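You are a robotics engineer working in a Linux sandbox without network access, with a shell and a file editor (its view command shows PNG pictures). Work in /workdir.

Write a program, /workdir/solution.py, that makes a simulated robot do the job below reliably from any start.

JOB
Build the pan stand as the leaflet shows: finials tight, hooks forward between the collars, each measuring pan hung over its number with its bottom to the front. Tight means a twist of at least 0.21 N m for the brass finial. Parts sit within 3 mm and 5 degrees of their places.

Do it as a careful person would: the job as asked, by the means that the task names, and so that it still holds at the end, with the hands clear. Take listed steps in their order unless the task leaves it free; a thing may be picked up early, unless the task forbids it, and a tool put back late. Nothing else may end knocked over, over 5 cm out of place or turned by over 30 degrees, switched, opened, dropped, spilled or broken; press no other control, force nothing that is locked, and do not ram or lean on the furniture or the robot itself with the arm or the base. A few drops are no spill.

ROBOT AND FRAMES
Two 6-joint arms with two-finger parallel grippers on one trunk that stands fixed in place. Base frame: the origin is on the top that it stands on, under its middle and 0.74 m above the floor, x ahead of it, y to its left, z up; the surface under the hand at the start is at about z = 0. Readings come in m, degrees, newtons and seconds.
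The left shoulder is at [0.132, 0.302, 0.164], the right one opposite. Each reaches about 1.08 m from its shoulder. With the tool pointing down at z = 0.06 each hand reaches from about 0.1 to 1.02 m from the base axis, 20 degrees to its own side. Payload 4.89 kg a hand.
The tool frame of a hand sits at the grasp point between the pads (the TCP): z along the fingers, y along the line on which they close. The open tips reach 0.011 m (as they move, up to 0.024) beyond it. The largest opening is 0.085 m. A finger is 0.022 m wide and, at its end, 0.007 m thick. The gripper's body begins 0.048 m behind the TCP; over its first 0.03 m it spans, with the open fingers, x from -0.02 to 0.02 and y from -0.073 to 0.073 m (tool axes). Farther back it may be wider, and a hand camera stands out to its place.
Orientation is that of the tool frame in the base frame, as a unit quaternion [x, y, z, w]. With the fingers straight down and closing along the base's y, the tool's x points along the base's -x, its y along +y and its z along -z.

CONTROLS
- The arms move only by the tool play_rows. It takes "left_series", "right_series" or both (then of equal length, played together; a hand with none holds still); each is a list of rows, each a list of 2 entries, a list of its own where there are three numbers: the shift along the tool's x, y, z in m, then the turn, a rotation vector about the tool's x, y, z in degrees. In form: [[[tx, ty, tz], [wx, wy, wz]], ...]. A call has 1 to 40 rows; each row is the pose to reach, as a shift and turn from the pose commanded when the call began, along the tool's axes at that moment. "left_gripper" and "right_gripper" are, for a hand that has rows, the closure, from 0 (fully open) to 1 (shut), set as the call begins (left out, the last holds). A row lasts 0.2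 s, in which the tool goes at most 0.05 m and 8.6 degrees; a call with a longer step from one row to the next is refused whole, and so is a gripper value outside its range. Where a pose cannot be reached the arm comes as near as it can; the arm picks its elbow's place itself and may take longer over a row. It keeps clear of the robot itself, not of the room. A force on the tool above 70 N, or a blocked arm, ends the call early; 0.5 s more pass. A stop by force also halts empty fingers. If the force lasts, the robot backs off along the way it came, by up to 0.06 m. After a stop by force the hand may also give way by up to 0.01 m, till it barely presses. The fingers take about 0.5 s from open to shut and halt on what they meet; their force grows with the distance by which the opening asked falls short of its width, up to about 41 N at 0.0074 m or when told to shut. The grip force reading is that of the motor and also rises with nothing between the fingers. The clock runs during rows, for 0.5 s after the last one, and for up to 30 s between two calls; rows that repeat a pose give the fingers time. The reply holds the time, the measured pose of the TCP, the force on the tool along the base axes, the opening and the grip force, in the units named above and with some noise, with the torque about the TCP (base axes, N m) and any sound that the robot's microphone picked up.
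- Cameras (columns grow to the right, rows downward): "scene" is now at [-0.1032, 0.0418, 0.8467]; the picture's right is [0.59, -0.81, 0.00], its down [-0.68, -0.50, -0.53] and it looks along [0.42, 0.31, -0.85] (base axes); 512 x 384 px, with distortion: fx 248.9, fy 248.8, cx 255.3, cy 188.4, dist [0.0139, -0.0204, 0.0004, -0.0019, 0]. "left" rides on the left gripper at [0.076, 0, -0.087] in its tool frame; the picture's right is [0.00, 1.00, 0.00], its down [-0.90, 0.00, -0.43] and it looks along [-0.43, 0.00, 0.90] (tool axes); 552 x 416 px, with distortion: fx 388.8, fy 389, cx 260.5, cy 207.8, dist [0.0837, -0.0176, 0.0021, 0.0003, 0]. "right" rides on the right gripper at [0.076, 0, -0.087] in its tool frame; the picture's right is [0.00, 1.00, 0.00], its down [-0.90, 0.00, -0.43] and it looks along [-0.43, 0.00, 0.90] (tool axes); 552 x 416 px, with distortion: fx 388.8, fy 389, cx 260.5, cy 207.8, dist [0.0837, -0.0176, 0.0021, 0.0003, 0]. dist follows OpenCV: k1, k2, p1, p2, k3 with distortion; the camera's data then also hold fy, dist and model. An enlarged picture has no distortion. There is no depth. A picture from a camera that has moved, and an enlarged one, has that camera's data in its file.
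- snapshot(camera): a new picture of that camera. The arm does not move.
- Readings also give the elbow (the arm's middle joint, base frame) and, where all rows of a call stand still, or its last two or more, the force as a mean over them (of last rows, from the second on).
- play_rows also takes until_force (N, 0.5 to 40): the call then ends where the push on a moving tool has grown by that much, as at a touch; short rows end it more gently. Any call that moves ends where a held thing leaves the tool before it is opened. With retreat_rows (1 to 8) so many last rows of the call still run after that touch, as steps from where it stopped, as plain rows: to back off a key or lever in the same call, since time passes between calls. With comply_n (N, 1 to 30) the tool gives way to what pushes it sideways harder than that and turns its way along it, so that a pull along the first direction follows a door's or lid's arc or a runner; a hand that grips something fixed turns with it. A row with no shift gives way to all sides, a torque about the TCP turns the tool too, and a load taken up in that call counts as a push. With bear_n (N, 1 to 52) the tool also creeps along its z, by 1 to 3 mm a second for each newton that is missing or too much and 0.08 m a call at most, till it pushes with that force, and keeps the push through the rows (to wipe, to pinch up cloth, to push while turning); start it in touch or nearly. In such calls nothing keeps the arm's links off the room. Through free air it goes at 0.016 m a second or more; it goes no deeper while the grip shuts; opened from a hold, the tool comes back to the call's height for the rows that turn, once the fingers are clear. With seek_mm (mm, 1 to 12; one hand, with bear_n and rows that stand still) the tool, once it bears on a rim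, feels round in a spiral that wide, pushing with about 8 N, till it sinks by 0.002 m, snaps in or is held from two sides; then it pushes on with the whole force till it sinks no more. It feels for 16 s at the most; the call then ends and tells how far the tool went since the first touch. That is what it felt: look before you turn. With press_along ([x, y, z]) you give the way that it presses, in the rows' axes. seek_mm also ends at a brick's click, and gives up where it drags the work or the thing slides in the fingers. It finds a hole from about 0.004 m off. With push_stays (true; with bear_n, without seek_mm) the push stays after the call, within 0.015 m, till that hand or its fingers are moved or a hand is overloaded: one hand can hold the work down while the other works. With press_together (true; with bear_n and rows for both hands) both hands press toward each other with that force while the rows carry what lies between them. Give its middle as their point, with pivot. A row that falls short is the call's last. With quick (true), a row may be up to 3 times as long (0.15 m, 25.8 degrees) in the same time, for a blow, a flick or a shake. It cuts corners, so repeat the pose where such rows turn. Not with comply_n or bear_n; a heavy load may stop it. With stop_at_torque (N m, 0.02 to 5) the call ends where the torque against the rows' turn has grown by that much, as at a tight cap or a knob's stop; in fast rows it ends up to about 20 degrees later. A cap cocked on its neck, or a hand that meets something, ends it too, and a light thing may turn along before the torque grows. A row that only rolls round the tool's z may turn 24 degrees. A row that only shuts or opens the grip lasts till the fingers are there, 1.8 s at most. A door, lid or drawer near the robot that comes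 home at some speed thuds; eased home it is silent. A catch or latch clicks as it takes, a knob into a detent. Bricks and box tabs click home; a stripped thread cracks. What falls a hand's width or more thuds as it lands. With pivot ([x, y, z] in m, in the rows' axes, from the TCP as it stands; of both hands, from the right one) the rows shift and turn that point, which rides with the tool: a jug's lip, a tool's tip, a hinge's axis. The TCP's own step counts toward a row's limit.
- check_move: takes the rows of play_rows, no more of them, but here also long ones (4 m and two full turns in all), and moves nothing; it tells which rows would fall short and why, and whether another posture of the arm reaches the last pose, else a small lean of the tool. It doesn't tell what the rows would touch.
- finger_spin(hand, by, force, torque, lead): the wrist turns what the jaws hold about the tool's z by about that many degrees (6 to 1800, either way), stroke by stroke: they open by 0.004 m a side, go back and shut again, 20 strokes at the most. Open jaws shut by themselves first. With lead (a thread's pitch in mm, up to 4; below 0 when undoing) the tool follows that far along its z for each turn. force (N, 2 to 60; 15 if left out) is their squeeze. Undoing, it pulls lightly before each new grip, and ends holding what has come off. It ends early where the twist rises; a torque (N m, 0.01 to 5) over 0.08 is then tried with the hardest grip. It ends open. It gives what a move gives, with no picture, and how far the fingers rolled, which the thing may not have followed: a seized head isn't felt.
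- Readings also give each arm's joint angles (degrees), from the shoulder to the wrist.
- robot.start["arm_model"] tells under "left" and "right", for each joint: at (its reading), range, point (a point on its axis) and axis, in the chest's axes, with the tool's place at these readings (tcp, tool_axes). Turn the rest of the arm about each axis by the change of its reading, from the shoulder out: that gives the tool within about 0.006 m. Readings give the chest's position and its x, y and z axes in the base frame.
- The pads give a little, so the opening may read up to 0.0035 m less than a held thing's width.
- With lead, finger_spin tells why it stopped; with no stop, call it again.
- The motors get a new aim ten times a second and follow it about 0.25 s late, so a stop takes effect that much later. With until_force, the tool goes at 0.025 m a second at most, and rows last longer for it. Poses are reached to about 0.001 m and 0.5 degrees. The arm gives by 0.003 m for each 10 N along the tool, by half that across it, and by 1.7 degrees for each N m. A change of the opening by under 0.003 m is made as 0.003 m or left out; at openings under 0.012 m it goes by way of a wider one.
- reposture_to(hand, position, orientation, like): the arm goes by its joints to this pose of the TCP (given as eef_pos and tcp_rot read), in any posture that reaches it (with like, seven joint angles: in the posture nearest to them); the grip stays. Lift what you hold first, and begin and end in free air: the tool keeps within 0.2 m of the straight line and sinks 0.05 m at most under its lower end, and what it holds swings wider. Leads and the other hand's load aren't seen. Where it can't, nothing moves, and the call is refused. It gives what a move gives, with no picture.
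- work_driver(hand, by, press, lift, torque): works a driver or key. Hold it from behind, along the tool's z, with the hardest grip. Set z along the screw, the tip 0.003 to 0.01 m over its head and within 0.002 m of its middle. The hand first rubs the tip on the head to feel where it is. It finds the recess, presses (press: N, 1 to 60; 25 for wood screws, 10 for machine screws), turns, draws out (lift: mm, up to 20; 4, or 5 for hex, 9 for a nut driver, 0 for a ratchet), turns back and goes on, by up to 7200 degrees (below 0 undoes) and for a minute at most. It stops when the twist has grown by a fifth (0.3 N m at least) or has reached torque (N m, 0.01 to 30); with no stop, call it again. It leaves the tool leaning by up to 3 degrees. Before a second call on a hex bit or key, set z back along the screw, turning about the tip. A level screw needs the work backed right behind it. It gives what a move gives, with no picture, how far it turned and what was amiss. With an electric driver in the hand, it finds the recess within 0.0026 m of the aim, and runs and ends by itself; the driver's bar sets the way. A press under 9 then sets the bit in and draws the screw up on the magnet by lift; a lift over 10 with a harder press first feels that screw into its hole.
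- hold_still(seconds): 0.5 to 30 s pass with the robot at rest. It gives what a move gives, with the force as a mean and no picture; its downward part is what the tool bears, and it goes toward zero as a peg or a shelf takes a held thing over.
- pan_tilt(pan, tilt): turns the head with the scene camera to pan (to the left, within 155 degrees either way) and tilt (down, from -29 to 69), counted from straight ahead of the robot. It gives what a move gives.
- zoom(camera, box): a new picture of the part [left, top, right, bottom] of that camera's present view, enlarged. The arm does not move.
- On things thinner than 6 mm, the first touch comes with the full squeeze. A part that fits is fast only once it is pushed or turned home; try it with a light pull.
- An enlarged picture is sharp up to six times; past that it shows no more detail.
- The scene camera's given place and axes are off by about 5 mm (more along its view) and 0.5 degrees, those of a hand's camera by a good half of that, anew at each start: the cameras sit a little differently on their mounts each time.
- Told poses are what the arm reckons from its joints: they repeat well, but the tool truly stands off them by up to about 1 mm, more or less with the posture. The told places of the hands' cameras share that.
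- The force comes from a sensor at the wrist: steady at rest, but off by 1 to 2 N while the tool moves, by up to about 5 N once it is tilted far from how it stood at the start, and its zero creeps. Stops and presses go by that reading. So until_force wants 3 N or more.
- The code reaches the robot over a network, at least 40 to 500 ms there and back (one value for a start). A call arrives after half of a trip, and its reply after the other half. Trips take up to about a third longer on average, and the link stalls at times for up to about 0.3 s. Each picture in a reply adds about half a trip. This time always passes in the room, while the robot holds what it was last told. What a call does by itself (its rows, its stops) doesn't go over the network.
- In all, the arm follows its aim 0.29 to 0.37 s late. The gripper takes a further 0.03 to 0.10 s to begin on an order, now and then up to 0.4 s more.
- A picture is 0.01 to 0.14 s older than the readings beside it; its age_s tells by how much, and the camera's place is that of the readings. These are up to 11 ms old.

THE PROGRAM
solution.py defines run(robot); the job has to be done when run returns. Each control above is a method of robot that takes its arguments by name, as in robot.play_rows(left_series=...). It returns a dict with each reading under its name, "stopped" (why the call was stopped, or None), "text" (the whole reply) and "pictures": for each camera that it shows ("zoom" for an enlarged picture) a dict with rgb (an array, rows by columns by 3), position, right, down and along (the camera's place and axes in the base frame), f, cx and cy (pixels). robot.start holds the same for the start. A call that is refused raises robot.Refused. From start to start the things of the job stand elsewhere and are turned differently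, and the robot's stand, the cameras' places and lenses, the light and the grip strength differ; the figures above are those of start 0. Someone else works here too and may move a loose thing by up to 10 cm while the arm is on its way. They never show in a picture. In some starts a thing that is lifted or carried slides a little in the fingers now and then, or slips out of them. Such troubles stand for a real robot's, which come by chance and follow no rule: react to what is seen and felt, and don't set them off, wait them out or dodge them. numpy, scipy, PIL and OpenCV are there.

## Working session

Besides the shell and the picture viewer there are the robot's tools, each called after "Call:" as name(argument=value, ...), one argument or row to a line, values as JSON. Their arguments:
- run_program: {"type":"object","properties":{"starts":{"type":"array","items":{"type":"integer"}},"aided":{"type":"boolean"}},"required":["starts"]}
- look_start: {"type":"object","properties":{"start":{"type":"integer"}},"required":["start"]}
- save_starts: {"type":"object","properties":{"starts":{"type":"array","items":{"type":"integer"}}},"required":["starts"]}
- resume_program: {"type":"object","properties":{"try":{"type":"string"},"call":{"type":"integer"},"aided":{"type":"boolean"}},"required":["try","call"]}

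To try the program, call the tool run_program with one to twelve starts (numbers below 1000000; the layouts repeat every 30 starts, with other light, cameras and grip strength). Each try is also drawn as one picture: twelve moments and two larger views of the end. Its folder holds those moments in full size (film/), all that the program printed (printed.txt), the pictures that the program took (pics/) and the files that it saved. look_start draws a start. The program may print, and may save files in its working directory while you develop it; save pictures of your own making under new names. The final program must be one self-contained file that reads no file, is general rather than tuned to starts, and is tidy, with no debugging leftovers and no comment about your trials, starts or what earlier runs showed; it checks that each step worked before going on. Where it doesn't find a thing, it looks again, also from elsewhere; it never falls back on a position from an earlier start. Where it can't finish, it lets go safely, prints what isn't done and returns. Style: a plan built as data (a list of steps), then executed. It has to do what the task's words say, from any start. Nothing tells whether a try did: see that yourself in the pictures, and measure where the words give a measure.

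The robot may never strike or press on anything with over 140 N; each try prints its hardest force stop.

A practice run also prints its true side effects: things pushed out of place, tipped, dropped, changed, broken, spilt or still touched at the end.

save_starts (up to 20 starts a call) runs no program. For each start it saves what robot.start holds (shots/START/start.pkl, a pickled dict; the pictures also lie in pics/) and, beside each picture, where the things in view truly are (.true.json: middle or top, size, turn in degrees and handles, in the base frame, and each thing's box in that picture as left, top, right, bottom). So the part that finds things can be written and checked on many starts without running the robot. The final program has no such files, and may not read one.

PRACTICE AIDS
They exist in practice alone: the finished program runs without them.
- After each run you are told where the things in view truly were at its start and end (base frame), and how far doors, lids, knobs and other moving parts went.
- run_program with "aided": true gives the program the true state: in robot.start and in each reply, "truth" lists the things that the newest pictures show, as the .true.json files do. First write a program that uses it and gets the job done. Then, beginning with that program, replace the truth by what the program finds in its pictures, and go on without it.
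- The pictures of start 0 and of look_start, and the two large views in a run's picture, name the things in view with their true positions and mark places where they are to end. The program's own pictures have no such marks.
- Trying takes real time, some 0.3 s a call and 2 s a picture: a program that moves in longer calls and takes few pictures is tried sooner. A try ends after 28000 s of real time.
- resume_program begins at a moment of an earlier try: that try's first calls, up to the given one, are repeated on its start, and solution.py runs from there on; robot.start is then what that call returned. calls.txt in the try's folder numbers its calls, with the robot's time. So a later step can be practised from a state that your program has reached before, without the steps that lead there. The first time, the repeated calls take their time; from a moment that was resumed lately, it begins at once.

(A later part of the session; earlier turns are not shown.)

```bash
cd /workdir; cat src/10_geometry.py src/15_shapes.py src/20_kinematics.py
```

```text
"""Builds the pan stand: foot, posts, rail, finials, hooks, and the pans over their numbers.

The left hand does the work. It finds each part by fitting the edges of its shape to the hand camera's pictures,
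plans its ways with a model of the arm, seats the part by touch and looks whether it has stayed there.
What slips or is moved is sought anew. The plan is at the end of the file."""

import functools
import itertools

import cv2
import numpy as np
from scipy.spatial.transform import Rotation

X, Y, Z = np.eye(3)


class Trouble(Exception):
    """A step did not work out."""


class Slipped(Trouble):
    """What the hand held has left it."""


# ---------------------------------------------------------------- geometry

def unit(v):
    v = np.asarray(v, float)
    return v / np.linalg.norm(v, axis=-1, keepdims=True)


def turn(axis, degrees):
    return Rotation.from_rotvec(np.asarray(axis, float) * degrees, degrees=True).as_matrix()


def onto(a, b):
    """The least turn that brings one direction onto another."""
    return Rotation.align_vectors([b], [a])[0].as_matrix()


def angle(a, b):
    return float(np.degrees(np.arccos(np.clip(unit(a) @ unit(b), -1, 1))))


def wrap(degrees, period=360):
    return (degrees + period / 2) % period - period / 2


class Pose:
    """A place p and axes R. `a @ b` chains poses or carries points."""

    def __init__(self, p=(0, 0, 0), R=None):
        self.p = np.array(p, float)
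        self.R = np.eye(3) if R is None else np.array(R, float)

    def __matmul__(self, other):
        if isinstance(other, Pose):
            return Pose(self @ other.p, self.R @ other.R)
        return np.asarray(other, float) @ self.R.T + self.p

    def inv(self):
        return Pose(-self.p @ self.R, self.R.T)

    def shifted(self, by):
        return Pose(self.p + by, self.R)

    def turned(self, axis, degrees, about=None):
        about = self.p if about is None else about
        R = turn(axis, degrees)
        return Pose(about + R @ (self.p - about), R @ self.R)

    def nudged(self, by):
        """Shifted by by[:3] (mm) and turned by by[3:] (degrees), both in its own axes."""
        return self @ Pose(np.asarray(by[:3]) / 1000, turn(by[3:], 1))

    def toward(self, other, share):
        step = Rotation.from_matrix(self.R.T @ other.R).as_rotvec(degrees=True)
        return Pose(self.p + share * (other.p - self.p), self.R @ turn(step, share))

    def levelled(self, z=0.0):
        return flat([*self.p[:2], z], self.yaw)

    def gap(self, other):
        """Distance (m) and turn (degrees) to another pose."""
        return (float(np.linalg.norm(other.p - self.p)),
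                float(np.degrees(Rotation.from_matrix(self.R.T @ other.R).magnitude())))

    @property
    def yaw(self):
        """The heading, read from the y axis so that a roll about it does not matter."""
        return float(np.degrees(np.arctan2(-self.R[0, 1], self.R[1, 1])))


def flat(p, yaw=0.0):
    return Pose(p, turn(Z, yaw))


def down(yaw=0.0, tilt=0.0):
    """Tool axes with the fingers down. At yaw 0 they close along y and the camera is on the
    robot's side; a positive tilt leans the wrist away from the camera's side."""
    return turn(Z, yaw) @ np.diag([-1.0, 1.0, -1.0]) @ turn(Y, tilt)


def balls(a, b, radius):
    """A rod from a to b as rows of x, y, z, radius."""
    count = int(np.linalg.norm(np.subtract(b, a)) / (0.7 * radius)) + 2
    return np.c_[np.linspace(a, b, count), np.full(count, radius)]


# ---------------------------------------------------------------- shapes and their edges

def stroke(corners, step):
    """Points along a run of corners, each with the run's direction there."""
    rows = []
    for a, b in zip(corners, corners[1:]):
        a, b = np.asarray(a, float), np.asarray(b, float)
        count = int(np.clip(np.linalg.norm(b - a) / step, 1, 200))
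        rows.append(np.c_[a + np.outer((np.arange(count) + 0.5) / count, b - a), np.tile(unit(b - a), (count, 1))])
    return np.vstack(rows)


def hoop(centre, radius, step, u=X, v=Y):
    a = np.linspace(0, 2 * np.pi, int(np.clip(2 * np.pi * radius / step, 8, 90)), endpoint=False)[:, None]
    return np.c_[centre + radius * (np.cos(a) * u + np.sin(a) * v), np.cos(a) * v - np.sin(a) * u]


def slab_span(start, way, half):
    """From where to where rays run between the planes at -half and +half."""
    way = np.where(np.abs(way) < 1e-12, 1e-12, way)
    a, b = (-half - start) / way, (half - start) / way
    return np.minimum(a, b), np.maximum(a, b)


def round_span(start, way, radius):
    """From where to where rays run within a radius of the origin."""
    aa = np.maximum((way ** 2).sum(1), 1e-18)
    middle = -(start * way).sum(1) / aa
    inside = radius ** 2 - ((start + middle[:, None] * way) ** 2).sum(1)
    half = np.where(inside > 0, np.sqrt(np.abs(inside) / aa), -1)
    return middle - half, middle + half


class Solid:
    """A box, rod (round its z) or ball in a part's frame. Flat ones are marks that hide nothing."""

    def __init__(self, kind, pose, half, drawn=True):
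        self.kind, self.pose, self.half, self.drawn = kind, pose, np.array(half, float), drawn

    def edges(self, eye, step):
        (a, b, h), eye = self.half, self.pose.inv() @ eye
        levels = {-h, h}
        if self.kind == 'box':
            corners = [(a, b), (-a, b), (-a, -b), (a, -b), (a, b)]
            rows = [stroke([(*c, z) for c in corners], step) for z in levels]
            rows += [stroke([(*c, -h), (*c, h)], step) for c in corners[:4] if h]
        elif self.kind == 'rod':
            rows = [hoop(z * Z, a, step) for z in levels if 2 * a > min(step * 3, h)]
            far = np.hypot(*eye[:2])
            if not h and abs(eye[2]) < 0.35 * far:
                rows = []
            if h and far > a:
                for side in (-1, 1):
                    rim = turn(Z, side * np.degrees(np.arccos(a / far))) @ [*eye[:2] * a / far, 0]
                    rows.append(stroke([rim - h * Z, rim + h * Z], step))
        else:
            share = a / np.linalg.norm(eye)
            u = unit(np.cross(eye, [0.6, 0.8, 0.01]))
            rows = [hoop(eye * share ** 2, a * np.sqrt(1 - share ** 2), step, u, np.cross(unit(eye), u))]
        rows = np.vstack(rows + [np.zeros((0, 6))])
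        return np.c_[self.pose @ rows[:, :3], rows[:, 3:] @ self.pose.R.T]

    def hides(self, points, eye):
        half = self.half - 0.00005
        if half[2] <= 0:
            return np.zeros(len(points), bool)
        start = self.pose.inv() @ points
        way = self.pose.inv() @ eye - start
        near, far = slab_span(start, way, half)
        if self.kind != 'box':
            count = 2 if self.kind == 'rod' else 3
            near[:, 0], far[:, 0] = near[:, 1], far[:, 1] = round_span(start[:, :count], way[:, :count], half[0])
        return np.maximum(near.max(1), 0) < np.minimum(far.min(1), 1)

    def bulk(self):
        """Balls that roughly fill the solid."""
        k = self.half.argmax()
        radius = np.delete(self.half, k).max()
        end = np.eye(3)[k] * (self.half[k] - 0.7 * radius) * (self.half[k] > radius)
        return balls(self.pose @ -end, self.pose @ end, 1.2 * radius)

    def placed(self, pose):
        return Solid(self.kind, pose @ self.pose, self.half, self.drawn)


def block(low, high, drawn=True):
    """A box between two corners, given in mm."""
    low, high = np.array(low) / 1000, np.array(high) / 1000
    return Solid('box', Pose((low + high) / 2), np.abs(high - low) / 2, drawn)


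def rod(a, b, radius, axis=Z, drawn=True):
    """A round bar from a to b in mm, or a circle about an axis if they are the same."""
    a, b = np.array(a) / 1000, np.array(b) / 1000
    length = np.linalg.norm(b - a)
    return Solid('rod', Pose((a + b) / 2, onto(Z, b - a if length else axis)), [radius / 1000, radius / 1000, length / 2], drawn)


def ball(centre, radius):
    return Solid('ball', Pose(np.array(centre) / 1000), [radius / 1000] * 3)


def distances(solids, points):
    """For each of some solids, how far each of some points lies outside it."""
    kind = np.array([solid.kind for solid in solids])
    p, R, half = (np.array(column) for column in zip(*((solid.pose.p, solid.pose.R, solid.half) for solid in solids)))
    x, y, z = np.abs(R.transpose(0, 2, 1) @ (np.reshape(points, (-1, 3)).T - p[..., None])).transpose(1, 0, 2)
    box, sphere = (kind == 'box')[:, None], (kind == 'ball')[:, None]
    out = np.array([np.sqrt(x * x + y * y * ~box + z * z * sphere), y * box, z * ~sphere]) - half.T[..., None]
    far = np.sqrt((np.maximum(out, 0) ** 2).sum(0)) + np.minimum(out.max(0), 0)
    return far.reshape(len(solids), *np.shape(points)[:-1])


def leeway(solids, points, radii=0.0):
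    """The least gap between some solids and some points or balls."""
    return (distances(solids, points) - radii).min()


def outline(shape, eye, step):
    """The edge points of a shape that an eye in its frame sees: place, direction, number of the solid."""
    rows = np.vstack([np.insert(solid.edges(eye, step), 6, k, axis=1) for k, solid in enumerate(shape) if solid.drawn])
    return rows[~np.any([solid.hides(rows[:, :3], eye) for solid in shape], axis=0)]

# ---------------------------------------------------------------- the arms' model

CAMERA = Pose([0.076, 0, -0.087], np.array([[0, 1, 0], [-0.9026, 0, -0.4305], [-0.4305, 0, 0.9026]]).T)
JOINTS = [0, 1, 3, 4, 5, 6]


class Kinematics:
    """Joint angles to poses and back, and the arm's bulk as a set of balls."""

    def __init__(self, start, name):
        model, chest = start['arm_model'][name], np.array(start['chest position'])
        self.mirror = np.array([1, 1 if name == 'left' else -1, 1])
        self.at = np.array(model['at'])[JOINTS]
        self.limits = np.array(model['range'])[JOINTS]
        self.points = np.array(model['point'])[JOINTS] + chest
        self.axes = unit(np.array(model['axis'])[JOINTS])
        axes = Rotation.from_matrix(np.array(model['tool_axes']).T).as_matrix()
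        self.tool = Pose(np.array(model['tcp']) + chest, axes)
        base, shoulder, elbow, wrist, knuckle, flange = self.points
        side = -self.mirror[1] * self.axes[1]
        self.offset = (knuckle - base) @ side
        upper, fore = (v - side * (v @ side) for v in (elbow - shoulder, wrist - elbow))
        self.upper, self.fore = np.linalg.norm(upper), np.linalg.norm(fore)
        self.link = abs((flange - knuckle) @ self.axes[4])
        self.hand = (self.tool.p - knuckle) @ axes[:, 2]
        centre = self.tool.p - self.hand * axes[:, 2]
        links = [(0, balls(base - 0.12 * Z, base + 0.02 * Z, 0.066)),
                 (1, balls(shoulder - 0.08 * side, shoulder + 0.018 * side, 0.064)),
                 (1, balls(shoulder, shoulder + upper, 0.05)),
                 (2, balls(elbow + 0.01 * side, elbow + 0.14 * side, 0.062)),
                 (2, balls(elbow, wrist, 0.044)),
                 (2, balls(wrist, wrist, 0.066)),
                 (3, balls(wrist - 0.028 * side, wrist + 0.128 * side, 0.047)),
                 (4, balls(knuckle - 0.25 * (centre - knuckle), centre, 0.046)),
                 (4, balls(centre - 0.02 * axes[:, 2], centre + 0.09 * axes[:, 2], 0.045))]
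        self.link_of = np.concatenate([np.full(len(b), k) for k, b in links])
        self.arm = np.vstack([b for _, b in links])
        self.palm = np.vstack([balls([0, 0, -0.14], [0, 0, -0.085], 0.04),
                               balls([0, -0.053, -0.066], [0, 0.053, -0.066], 0.022),
                               balls([0.04, 0, -0.13], [0.076, 0, -0.1], 0.014),
                               balls([0.081, -0.008, -0.098], [0.081, 0.008, -0.098], 0.026)])

    def frames(self, q):
        """For rows of joint angles, how each link is turned and shifted from the model's stance."""
        q = np.radians(np.atleast_2d(q) - self.at)
        R, t, out = np.tile(np.eye(3), (len(q), 1, 1)), np.zeros((len(q), 3)), []
        for k in range(6):
            r = Rotation.from_rotvec(q[:, k, None] * self.axes[k]).as_matrix()
            t = t + np.einsum('nij,nj->ni', R, self.points[k] - r @ self.points[k])
            R = R @ r
            out.append((R, t))
        return out

    def poses(self, q):
        return [Pose(t, R) @ self.tool for R, t in zip(*self.frames(q)[5])]

    def solve(self, pose):
        """The joint angles for a pose with the elbow up, or None."""
        x, y, z = np.outer(self.mirror, self.mirror) * pose.R.T
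        centre = self.mirror * (pose.p - self.points[0]) - self.hand * z
        far = np.hypot(*centre[:2])
        if far < self.offset + 0.03:
            return None
        heading = np.arctan2(centre[1], centre[0]) + np.arcsin(self.offset / far)
        out = np.array([np.cos(heading), np.sin(heading), 0])
        left = np.cross(Z, out)
        link = unit(np.cross(z, left))
        wrist = centre - self.link * link
        reach = np.hypot(wrist @ out, wrist[2])
        bend = (reach ** 2 - self.upper ** 2 - self.fore ** 2) / (2 * self.upper * self.fore)
        if abs(bend) > 0.97:
            return None
        elbow = np.arccos(bend)
        lift = np.arctan2(wrist @ out, wrist[2]) - np.arctan2(self.fore * np.sin(elbow), self.upper + self.fore * bend)
        q = np.degrees([-heading, lift, elbow, lift + elbow + np.arctan2(link[2], link @ out),
                        np.arccos(-z @ left), np.arctan2(-link @ y, -link @ x)])
        inside = np.all(q > self.limits[:, 0] + 4) and np.all(q < self.limits[:, 1] - 4)
        return q if inside and 15 < q[4] < 165 else None

    def bow(self, a, b):
        """By how much the joints have to deviate half way between two stances for the tool to keep to a straight line."""
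        first, middle, last = self.poses([a, (a + b) / 2, b])
        q = self.solve(Pose((first.p + last.p) / 2, middle.R))
        return np.zeros(6) if q is None or np.abs(q - (a + b) / 2).max() > 40 else q - (a + b) / 2

    def bulk(self, q, load=None):
        """For rows of joint angles, the centres of the balls of the arm and its load; their radii; their links."""
        hand = self.palm if load is None else np.vstack([self.palm, load])
        model = np.vstack([self.arm, np.c_[self.tool @ hand[:, :3], hand[:, 3]]])
        link_of = np.r_[self.link_of, np.full(len(hand), 5)]
        at = [np.einsum('nij,mj->nmi', R, model[link_of == k, :3]) + t[:, None] for k, (R, t) in enumerate(self.frames(q))]
        return np.concatenate(at, axis=1), model[:, 3], link_of

    def clearance(self, q, obstacles, load=None, grace=0.0):
        """The least room (m, up to 0.05) between the arm, with what it carries, and the obstacles or itself.
        The shoulder is given some grace."""
        at, radius, link_of = self.bulk(q, load)
        radius = radius - grace * (link_of == 1)
        room, middle = np.full(len(at), 0.05), at.mean(0)
        sweep = np.linalg.norm(at - middle, axis=-1).max(0) + radius + 0.05
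        near = (distances(obstacles, middle) < sweep) & (link_of > 0)
        for k in np.flatnonzero(near.any(1)):
            room = np.minimum(room, (distances([obstacles[k]], at[:, near[k]])[0] - radius[near[k]]).min(1))
        for a, b in ((link_of <= 1, link_of >= 3), (link_of == 2, link_of == 5)):
            apart = np.linalg.norm(at[:, a, None] - at[:, None, b], axis=-1) - radius[a, None] - radius[b]
            room = np.minimum(room, apart.min((1, 2)))
        return room
```

```bash
cd /workdir; cat src/30_motion.py src/40_vision.py
```

```text
# ---------------------------------------------------------------- moving an arm

FULL_OPENING = 0.0853
ROOM = 0.012
GIVE = np.array([0.00015, 0.00015, 0.0003])


def finger_tip(opening):
    """How far the finger tips reach beyond the TCP at an opening."""
    return float(np.interp(opening, [0, 0.02, 0.04, 0.06, 0.075, FULL_OPENING],
                           [0.024, 0.0237, 0.022, 0.0186, 0.0147, 0.011]))


@functools.lru_cache(256)
def finger_balls(opening):
    y, tip, rods = opening / 2, finger_tip(opening), []
    for s in (-1, 1):
        rods += [balls([x, s * (y + 0.0036), tip - 0.004], [x, s * (y + 0.0036), tip - 0.024], 0.004) for x in (-0.0075, 0, 0.0075)]
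        rods += [balls([x, s * (y + 0.007), tip - 0.028], [x, s * (y + 0.007), tip - 0.038], 0.007) for x in (-0.005, 0.005)]
        for x in (-0.006, 0.006):
            joint = [x, s * (y + 0.0246), tip - 0.051]
            rods += [balls([x, s * (y + 0.009), tip - 0.04], joint, 0.008), balls(joint, [x, s * 0.058, -0.068], 0.008),
                     balls([2 * x, s * (y + 0.0066), tip - 0.0455], [2 * x, s * (y / 2 + 0.01), -0.055], 0.008)]
    return np.vstack(rods)


def eased(count):
    """Shares of a way, slow at both ends."""
    return (1 - np.cos(np.pi * np.arange(1, count + 1) / count)) / 2


def along(leg, shares):
    """Joint angles at shares of a leg, which is given by its two ends and its bow."""
    a, b, bow = leg
    return a + np.outer(shares, b - a) + np.outer(4 * shares * (1 - shares), bow)


class Hand:
    """One hand: readings, straight moves, and planned moves that keep off the obstacles."""

    def __init__(self, robot, name, home, obstacles):
        self.robot, self.name, self.home, self.obstacles = robot, name, home, obstacles
        self.kin = Kinematics(robot.start, name)
        self.load = None
        self.read(robot.start)
        self.aim = self.pose

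    def read(self, reply):
        own = {key.split('_', 1)[1]: np.array(value) for key, value in reply.items() if key.startswith(self.name + '_')}
        self.pose = Pose(own['eef_pos'], Rotation.from_quat(own['tcp_rot']).as_matrix())
        self.q, self.opening = own['joint angles'][JOINTS], float(own['opening'])
        self.force, self.torque = own['wrist_force'], own['torque']
        return reply

    def solids(self):
        """Some balls round the arm as it stands."""
        at, radius, _ = self.kin.bulk(self.q, [0, 0, -0.02, 0.07])
        return [ball(1000 * centre, 1000 * size + 4) for centre, size in zip(at[0], radius) if size > 0.025]

    def play(self, poses, opening=None, **options):
        """Plays poses as rows. Returns why it stopped early, or None."""
        if opening is not None:
            options[self.name + '_gripper'] = float(np.clip(1 - opening / FULL_OPENING, 0, 1))
        for k in range(0, len(poses), 40):
            way = [self.aim] + poses[k:k + 40]
            steps = [self.aim.inv() @ pose for pose in way[1:]]
            rows = [[s.p.tolist(), Rotation.from_matrix(s.R).as_rotvec(degrees=True).tolist()] for s in steps]
            reply = self.read(self.robot.play_rows(**{self.name + '_series': rows}, **options))
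            self.aim = way[-1]
            if 'bear_n' in options:
                self.aim = self.pose @ Pose(-GIVE * (self.force @ self.pose.R))
            elif 'out of reach' in reply['text']:
                self.aim = self.pose
            elif reply['stopped']:
                passed = [a.toward(b, s) for a, b in zip(way, way[1:]) for s in np.linspace(0, 1, 9)]
                self.aim = min(passed, key=lambda pose: np.dot(pose.gap(self.pose), [1, 0.001]))
                if self.aim.gap(self.pose)[0] > 0.003:
                    self.aim = self.pose
            if self.load is not None and (self.opening < 0.002 or 'left the tool' in reply['text']):
                self.load = None
                raise Slipped('what was held has slipped out of the fingers')
            if reply['stopped']:
                return reply['stopped']
        return None

    def line(self, goal, speed=0.1, **options):
        """Moves straight to a pose."""
        far, degrees = self.aim.gap(goal)
        count = int(np.ceil(np.pi / 2 * max(far / (0.2 * speed), degrees / 7, 0.6)))
        return self.play([self.aim.toward(goal, s) for s in eased(count)] + [goal], **options)

    def grip(self, opening):
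        """Drives the fingers toward an opening and returns the opening that they reach."""
        self.play([self.aim] * 3, opening=opening)
        return self.opening

    def route(self, goal, opening=None, start=None, load=None):
        """The legs of a way to a pose (from here or a start), or None if no way with room is found.
        A load is kept low and away from the table's edge, on straight legs if that can be done."""
        begin, end = self.q if start is None else self.kin.solve(start), self.kin.solve(goal)
        if begin is None or end is None:
            return None
        bulk = [rows for rows in (finger_balls(self.opening if opening is None else opening), self.load, load) if rows is not None]
        start, obstacles, laden, bulk = start or self.pose, self.obstacles(), len(bulk) > 1, np.vstack(bulk)
        # Swinging inward, the shoulder may pass closer than swinging out, so that it cannot get shut in.
        grace = 0.004 * (end[0] > begin[0])
        first, last = self.kin.clearance([begin, end], obstacles, bulk, grace)
        if last < 0.002:
            return None

        places, front = {}, max(start.p[0], goal.p[0])
        fronts = (0, front, front + 0.025, front + 0.06, 0.55) if laden else (0, 0.42, 0.48, 0.55)

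        def variants(pose, q):
            out = {tuple(q): pose.p}
            for z, x in itertools.product((pose.p[2], pose.p[2] + 0.025 * laden, pose.p[2] + 0.06, 0.22, 0.3, 0.34), fronts):
                place = np.array([max(x, pose.p[0]), pose.p[1], z])
                if pose.p[2] <= z <= 0.34 and all(np.abs(place - other).max() > 0.01 for other in out.values()):
                    other = self.kin.solve(Pose(place, pose.R))
                    if other is not None:
                        out[tuple(other)] = place
            places.update(out)
            return out

        def cost(way):
            if not laden:
                return np.linalg.norm(np.diff(way, axis=0)[:, :5], axis=1).sum()
            stops = np.array([places[q] for q in way])
            return np.linalg.norm(np.diff(stops, axis=0), axis=1) @ (1 + 5 * (stops[1:, 2] + stops[:-1, 2])) + 5 * stops[:, 0].max()

        @functools.lru_cache(None)
        def leg(a, b, straight):
            a, b = np.array(a), np.array(b)
            bow = self.kin.bow(a, b) * straight
            count = int(((np.abs(b - a) + 3 * np.abs(bow)) * [1, 1, 1, 0.6, 0.6, 0.5]).max() / 1.5) + 2
            q, need = along((a, b, bow), np.linspace(0, 1, count)), np.full(count, ROOM)
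            for edge, room in ((begin, first), (end, last)):
                need = np.minimum(need, room - 0.001 + 0.0006 * np.abs(q - edge).max(1))
            samples = (slice(count // 8, None, count // 4 + 1), slice(None))
            return all(np.all(self.kin.clearance(q[some], obstacles, bulk, grace) >= need[some]) for some in samples) and (a, b, bow)

        ways = [(tuple(begin), a, b, tuple(end)) for a, b in itertools.product(variants(start, begin), variants(goal, end))]
        for straight, way in itertools.product((True, False) if laden else [False], sorted(ways, key=cost)):
            if all(leg(way[k], way[k + 1], straight) for k in (0, 2, 1)):
                return [leg(a, b, straight) for a, b in zip(way, way[1:]) if a != b] or [leg(way[0], way[3], False)]
        return None

    def go(self, goal, speed=0.2, opening=None, within=0.004):
        """Moves to a pose by a way that keeps off all that is known."""
        legs = self.route(goal, opening)
        if legs is None:
            raise Trouble('no free way to %s' % goal.p.round(3))
        poses = []
        for leg in legs:
            stops = self.kin.poses(along(leg, np.linspace(0, 1, 13)))
            far, degrees = 12 * np.max([u.gap(v) for u, v in zip(stops, stops[1:])], axis=0)
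            poses += self.kin.poses(along(leg, eased(int(np.ceil(np.pi / 2 * max(far / (0.2 * speed), degrees / 7.5, 1))))))
        stopped = self.play(poses[:-1] + [goal, goal], opening)
        if stopped:
            raise Trouble(stopped)
        for _ in range(3):
            far, degrees = self.pose.gap(goal)
            if far < 0.0012 and degrees < 0.55:
                return
            self.aim = self.pose
            self.line(goal, 0.05)
        if self.pose.gap(goal)[0] > within:
            raise Trouble('the arm fell short of %s' % goal.p.round(3))



# ---------------------------------------------------------------- pictures

class View:
    """A picture, its camera's pose, and the solids that stand in the way.

    With a twin, only those edges count that the twin has at the same pixels."""

    def __init__(self, picture, pose=None, screens=()):
        axes = Rotation.from_matrix(np.array([picture[k] for k in ('right', 'down', 'along')]).T).as_matrix()
        self.pose, self.screens = pose or Pose(picture['position'], axes), list(screens)
        self.f = np.array([picture['f'], picture.get('fy', picture['f'])])
        self.centre = np.array([picture['cx'], picture['cy']])
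        self.dist = np.array(picture.get('dist', np.zeros(5)), float)
        self.rgb, self.twin = np.asarray(picture['rgb']), None
        self.size = np.array(self.rgb.shape[1::-1])
        smooth = cv2.GaussianBlur(self.rgb.astype(np.float32), (0, 0), 0.7)
        self.slopes = [cv2.Scharr(smooth, -1, *d, scale=1 / 32) for d in ((1, 0), (0, 1))]
        self.grain = max(float(np.median(np.linalg.norm(self.slopes[0], axis=2))), 0.7)

    def project(self, points, pose=None):
        """Pixels of points; those far outside the picture all land off it."""
        seen = (pose or self.pose).inv() @ points
        xy = seen[..., :2] / np.maximum(seen[..., 2:], 1e-4)
        x, y = np.moveaxis(np.clip(xy, -1.1, 1.1), -1, 0)
        (k1, k2, p1, p2, k3), r2 = self.dist, x * x + y * y
        gain = 1 + r2 * (k1 + r2 * (k2 + r2 * k3))
        bent = np.stack([x * gain + 2 * p1 * x * y + p2 * (r2 + 2 * x * x),
                         y * gain + 2 * p2 * x * y + p1 * (r2 + 2 * y * y)], -1)
        return bent * self.f + self.centre

    def news(self, old):
        """How clearly (0 to 1) each pixel shows an edge that an older picture from about the same pose lacks."""
        corners = self.pose @ (0.42 * np.array([[x, y, 1] for x in (-0.5, 0.5) for y in (-0.4, 0.4)]))
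        warp = cv2.getPerspectiveTransform(*(view.project(corners).astype(np.float32) for view in (old, self)))
        now, then = (np.linalg.norm(np.dstack(view.slopes), axis=2) for view in (self, old))
        then = cv2.warpPerspective(cv2.dilate(then, np.ones((3, 3))), warp, self.size.tolist(), borderValue=255)
        gain = np.maximum(now - 1.3 * then - 2 * self.grain, 0)
        return gain / (gain + 4 * self.grain)

    def bare(self, bodies):
        """A mask of the pixels that are clear of some bodies, each given by points round it."""
        mask = np.ones(self.size[::-1], np.float32)
        for points in bodies:
            pixels = self.project(points)
            if self.inside(pixels).any():
                cv2.fillConvexPoly(mask, cv2.convexHull(pixels.astype(np.int32)), 0)
        return cv2.erode(mask, np.ones((11, 11)))

    def inside(self, pixels, margin=3):
        return np.all((pixels >= margin) & (pixels <= self.size - 1 - margin), axis=-1)

    def sample(self, image, pixels):
        return cv2.remap(image, pixels.astype(np.float32), None, cv2.INTER_LINEAR, borderMode=cv2.BORDER_REPLICATE)

    def edges(self, shape, pose):
        """The rows of the shape's outline that are in view, their pixels, the normals there,
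        and by how many pixels an edge may lie off them and still count as met."""
        eye = pose.inv() @ self.pose.p
        far = max(leeway(shape, eye), 0.05)
        rows = outline(shape, eye, 4 * far / self.f[0])
        points = pose @ rows[:, :3]
        pixels = self.project(points)
        along = self.project(points + 1e-4 * rows[:, 3:6] @ pose.R.T) - pixels
        length, scale = np.linalg.norm(along, axis=1), self.f[0] / np.linalg.norm(points - self.pose.p, axis=1)
        keep = self.inside(pixels) & (length > 5e-6 * scale)
        for screen in self.screens:
            keep &= ~screen.hides(points, self.pose.p)
        normals = along[keep, ::-1] * [1, -1] / length[keep, None]
        return rows[keep], pixels[keep], normals, np.maximum(0.00025 * scale[keep], 1)

    def steps(self, pixels, normals, reach):
        """Offsets along the normals at which the picture has a like edge, and how clear each is (0 to 1)."""
        offsets = np.arange(-np.ceil(reach) - 1, np.ceil(reach) + 1.5)
        at = pixels[:, None] + offsets[:, None] * normals[:, None]
        gx, gy = (self.sample(slope, at) for slope in self.slopes)
        nx, ny = normals[:, 0, None, None], normals[:, 1, None, None]
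        across, along = np.linalg.norm(gx * nx + gy * ny, axis=2), np.linalg.norm(gx * ny - gy * nx, axis=2)
        a, b, c = across[:, :-2], across[:, 1:-1], across[:, 2:]
        peak = (b > a) & (b >= c) & self.inside(at[:, 1:-1], 1)
        strength = np.maximum(b - 1.5 * along[:, 1:-1] - self.grain, 0) * peak
        clear = (strength / (strength + 4 * self.grain)).astype(np.float32)
        if self.twin:
            clear = np.minimum(clear, cv2.dilate(self.twin.steps(pixels, normals, reach)[1], np.ones((1, 3))))
        return offsets[1:-1] + peak * (a - c) / np.minimum(2 * (a + c - 2 * b), -1e-6), clear


def agreement(view, shape, pose):
    """For each visible point of a shape's outline: the number of its solid, how well (0 to 1) an edge meets it, the normal."""
    rows, pixels, normals, margin = view.edges(shape, pose)
    if not len(rows):
        return np.zeros((0, 4))
    offsets, clear = view.steps(pixels, normals, 3 * margin.max())
    return np.c_[rows[:, 6], (clear * np.exp(-0.25 * (offsets / margin[:, None]) ** 2)).max(1), normals]


def support(views, shape, pose):
    """How well (0 to 1) the pictures bear out a shape at a pose; a piece that is amiss counts heavily."""
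    piece, met, *_ = np.vstack([agreement(view, shape, pose) for view in views]).T
    if len(piece) < 15:
        return 0.0
    count = np.bincount(piece.astype(int))
    share = np.bincount(piece.astype(int), met) / np.maximum(count, 1)
    return float(np.exp(np.average(np.log(share + 0.02), weights=np.sqrt(count))))


def crosswise(views, shape, pose):
    """How well the pictures bear out a shape's edges in the direction that fares worst. A shape that merely
    lies along the straight edges of other things gets little."""
    ways = np.array([turn(Z, degrees)[0, :2] for degrees in range(0, 180, 10)])
    seen = [(rows[:, 1], (rows[:, 2:] @ ways.T) ** 2) for view in views for rows in [agreement(view, shape, pose)] if len(rows) > 10]
    return float(np.mean([(met @ weights / weights.sum(0)).min() for met, weights in seen] or 0))


def settle(starts, slope, offsets, clear, blurs):
    """Draws several states onto the nearest edges and returns the one that meets most.

    slope says how each outline point moves with the state, offsets and clear what edges lie across it."""
    states, slope, offsets, clear = (np.array(a, np.float32) for a in (starts, slope, offsets, clear))
    products = (slope[:, :, None] * slope[:, None]).reshape(len(slope), -1)
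    for k, blur in enumerate(blurs):
        miss = offsets - (states @ slope.T)[..., None]
        weight = clear ** 2 * np.exp(-0.5 * np.minimum((miss / blur) ** 2, 60))
        best = weight.argmax(2)[..., None]
        miss, weight = (np.take_along_axis(a, best, 2)[..., 0] for a in (miss, weight))
        merit = np.sqrt(weight).sum(1) - 0.002 * len(slope) * (states ** 2).sum(1)
        keep = np.argsort(-merit)[:max(len(states) * 2 // 3, 1) if k else None]
        states, miss, weight = states[keep], miss[keep], weight[keep]
        trust = weight / (blur ** 2 + 4 * miss ** 2)
        normal = (trust @ products).reshape(-1, *states.shape[1:] * 2) + np.eye(states.shape[1], dtype=np.float32)
        states = states + np.linalg.solve(normal, ((trust * miss) @ slope - states)[..., None])[..., 0]
    return states[0]


def fit(views, shape, guess, slack, mount_slack=None, spreads=(1, 0.3, 0, 0), frame=None):
    """The pose near a guess at which a shape's edges lie on those in the pictures.

    slack says how far it may be off (mm, degrees) along and about the base's axes, or those of a frame.
    With mount_slack the cameras' poses get one shared correction too, which is left in the views."""
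    pose = frame or Pose(guess.p)
    local = pose.inv() @ guess
    shape = [solid.placed(local) for solid in shape]
    slack = np.r_[slack, np.zeros(6) if mount_slack is None else mount_slack]
    ways, cameras = np.diag(slack)[slack > 0], [view.pose for view in views]
    state, dice = np.zeros(len(ways)), np.random.default_rng(0)
    for spread in spreads:
        found = []
        for view, camera in zip(views, cameras):
            now = state @ ways
            rows, pixels, normals, margin = view.edges(shape, pose.nudged(now[:6]))
            if spread:
                rows, pixels, normals, margin = (a[::1 + len(a) * len(views) // 600] for a in (rows, pixels, normals, margin))
            if not len(rows):
                continue
            moved = [view.project(pose.nudged(s[:6]) @ rows[:, :3], camera.nudged(s[6:])) for s in now + 0.001 * ways]
            slope = ((moved - pixels) * normals).sum(2).T / 0.001
            reach = np.minimum(4 * margin + 2 * spread * np.linalg.norm(slope, axis=1), 110)
            offsets, clear = view.steps(pixels, normals, reach.max())
            clearest = np.argsort(-clear * (np.abs(offsets) < reach[:, None]), axis=1)[:, :8]
            offsets, clear = (np.take_along_axis(a, clearest, 1) for a in (offsets, clear))
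            found.append((slope / margin[:, None], (offsets + (slope @ state)[:, None]) / margin[:, None], clear))
        if not found:
            break
        starts = state + spread * dice.normal(size=(1 + int(160 * spread), len(ways)))
        starts[0] = state
        state = settle(starts, *(np.vstack(a) for a in zip(*found)),
                       (6, 4, 3, 2, 1.5, 1.2, 1, 1) if spread else (1.5, 1.2, 1, 1, 1))
        for view, camera in zip(views, cameras):
            view.pose = camera.nudged((state @ ways)[6:])
    return pose.nudged((state @ ways)[:6]) @ local


def finger_screens(tool, opening):
    """What the fingers hide from the hand's camera."""
    y, tip = opening * 500, finger_tip(opening) * 1000
    solids = [block([-12, s * (y - 1), tip + 1], [12, s * (y + 9), tip - 45]) for s in (-1, 1)]
    solids += [block([-15, s * (y + 2), tip - 12], [15, s * (y + 15), tip - 70]) for s in (-1, 1)]
    solids += [block([-20, s * (y + 4), tip - 32], [20, s * (y + 35), tip - 70]) for s in (-1, 1)]
    return [solid.placed(tool) for solid in solids]


TURNS = 12


class Scanner:
    """Matches shapes against the edges in pictures, on a grid within reach (along x, y) of a frame's origin."""

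    def __init__(self, views, frame, reach, size, cell):
        self.views, self.frame, self.cell, self.levels = views, frame, cell, {}
        self.pad = int(size / cell) + 2
        self.counts = [int(r / cell) for r in np.broadcast_to(reach, 2)]

    def maps(self, level):
        """For each of TURNS directions, how clearly the pictures show such an edge near each cell of a level."""
        if level not in self.levels:
            fine = [self.cell * np.arange(-n - self.pad, n + self.pad + 0.1, 0.5) for n in self.counts]
            grid = np.stack([*np.meshgrid(*fine, indexing='ij'), np.full([len(a) for a in fine], level)], -1)
            maps = np.zeros((TURNS, *grid[::2, ::2].shape[:2]), np.float32)
            for view in self.views:
                pixels = view.project(self.frame @ grid)
                image = cv2.GaussianBlur(view.sample(view.rgb, pixels).astype(np.float32), (0, 0), 0.8)
                gy, gx = (cv2.Scharr(image, -1, *d, scale=1 / 32) for d in ((1, 0), (0, 1)))
                c, s = (gx * gx - gy * gy).sum(2), 2 * (gx * gy).sum(2)
                size = np.hypot(c, s) + 1e-6
                strength = np.maximum(np.sqrt(size) - view.grain, 0) * view.inside(pixels)
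                clear = strength / (strength + 5 * view.grain)
                for k in range(TURNS):
                    cos, sin = float(np.cos(2 * np.pi * k / TURNS)), float(np.sin(2 * np.pi * k / TURNS))
                    like = clear * np.maximum(-(c * cos + s * sin) / size, 0) ** 4
                    maps[k] = np.maximum(maps[k], cv2.dilate(like, np.ones((3, 3)))[::2, ::2])
            self.levels[level] = maps - 0.7 * cv2.blur(maps.mean(0), (5, 5))
        return self.levels[level]

    def scan(self, shape, yaws, count, lie=Pose()):
        """Merits and poses of the likeliest places for a shape that lies in a given way, seen along the frame's z."""
        rows = outline([solid.placed(lie) for solid in shape], 50 * Z, 1.5 * self.cell)
        rows = rows[np.abs(rows[:, 5]) < 0.8]
        levels, (nx, ny) = np.round(rows[:, 2] / (3 * self.cell)), self.counts
        scores = np.zeros((len(yaws), 2 * nx + 1, 2 * ny + 1), np.float32)
        for level in np.unique(levels):
            part, maps = rows[levels == level], self.maps(3 * self.cell * level)
            for score, yaw in zip(scores, yaws):
                cells = np.round(part[:, :3] @ turn(Z, yaw).T / self.cell).astype(int) + self.pad
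                kinds = np.round((np.degrees(np.arctan2(part[:, 4], part[:, 3])) + yaw) / 180 * TURNS).astype(int) % TURNS
                for (i, j, _), k in zip(cells.tolist(), kinds.tolist()):
                    score += maps[k, i:i + 2 * nx + 1, j:j + 2 * ny + 1]
        found = []
        for _ in range(count):
            k, i, j = np.unravel_index(scores.argmax(), scores.shape)
            found.append((scores[k, i, j] / np.sqrt(len(rows)),
                          self.frame @ flat([(i - nx) * self.cell, (j - ny) * self.cell, 0], yaws[k]) @ lie))
            scores[np.abs(wrap(np.array(yaws) - yaws[k])) < 20, max(i - 4, 0):i + 5, max(j - 4, 0):j + 5] = -np.inf
        return found
```

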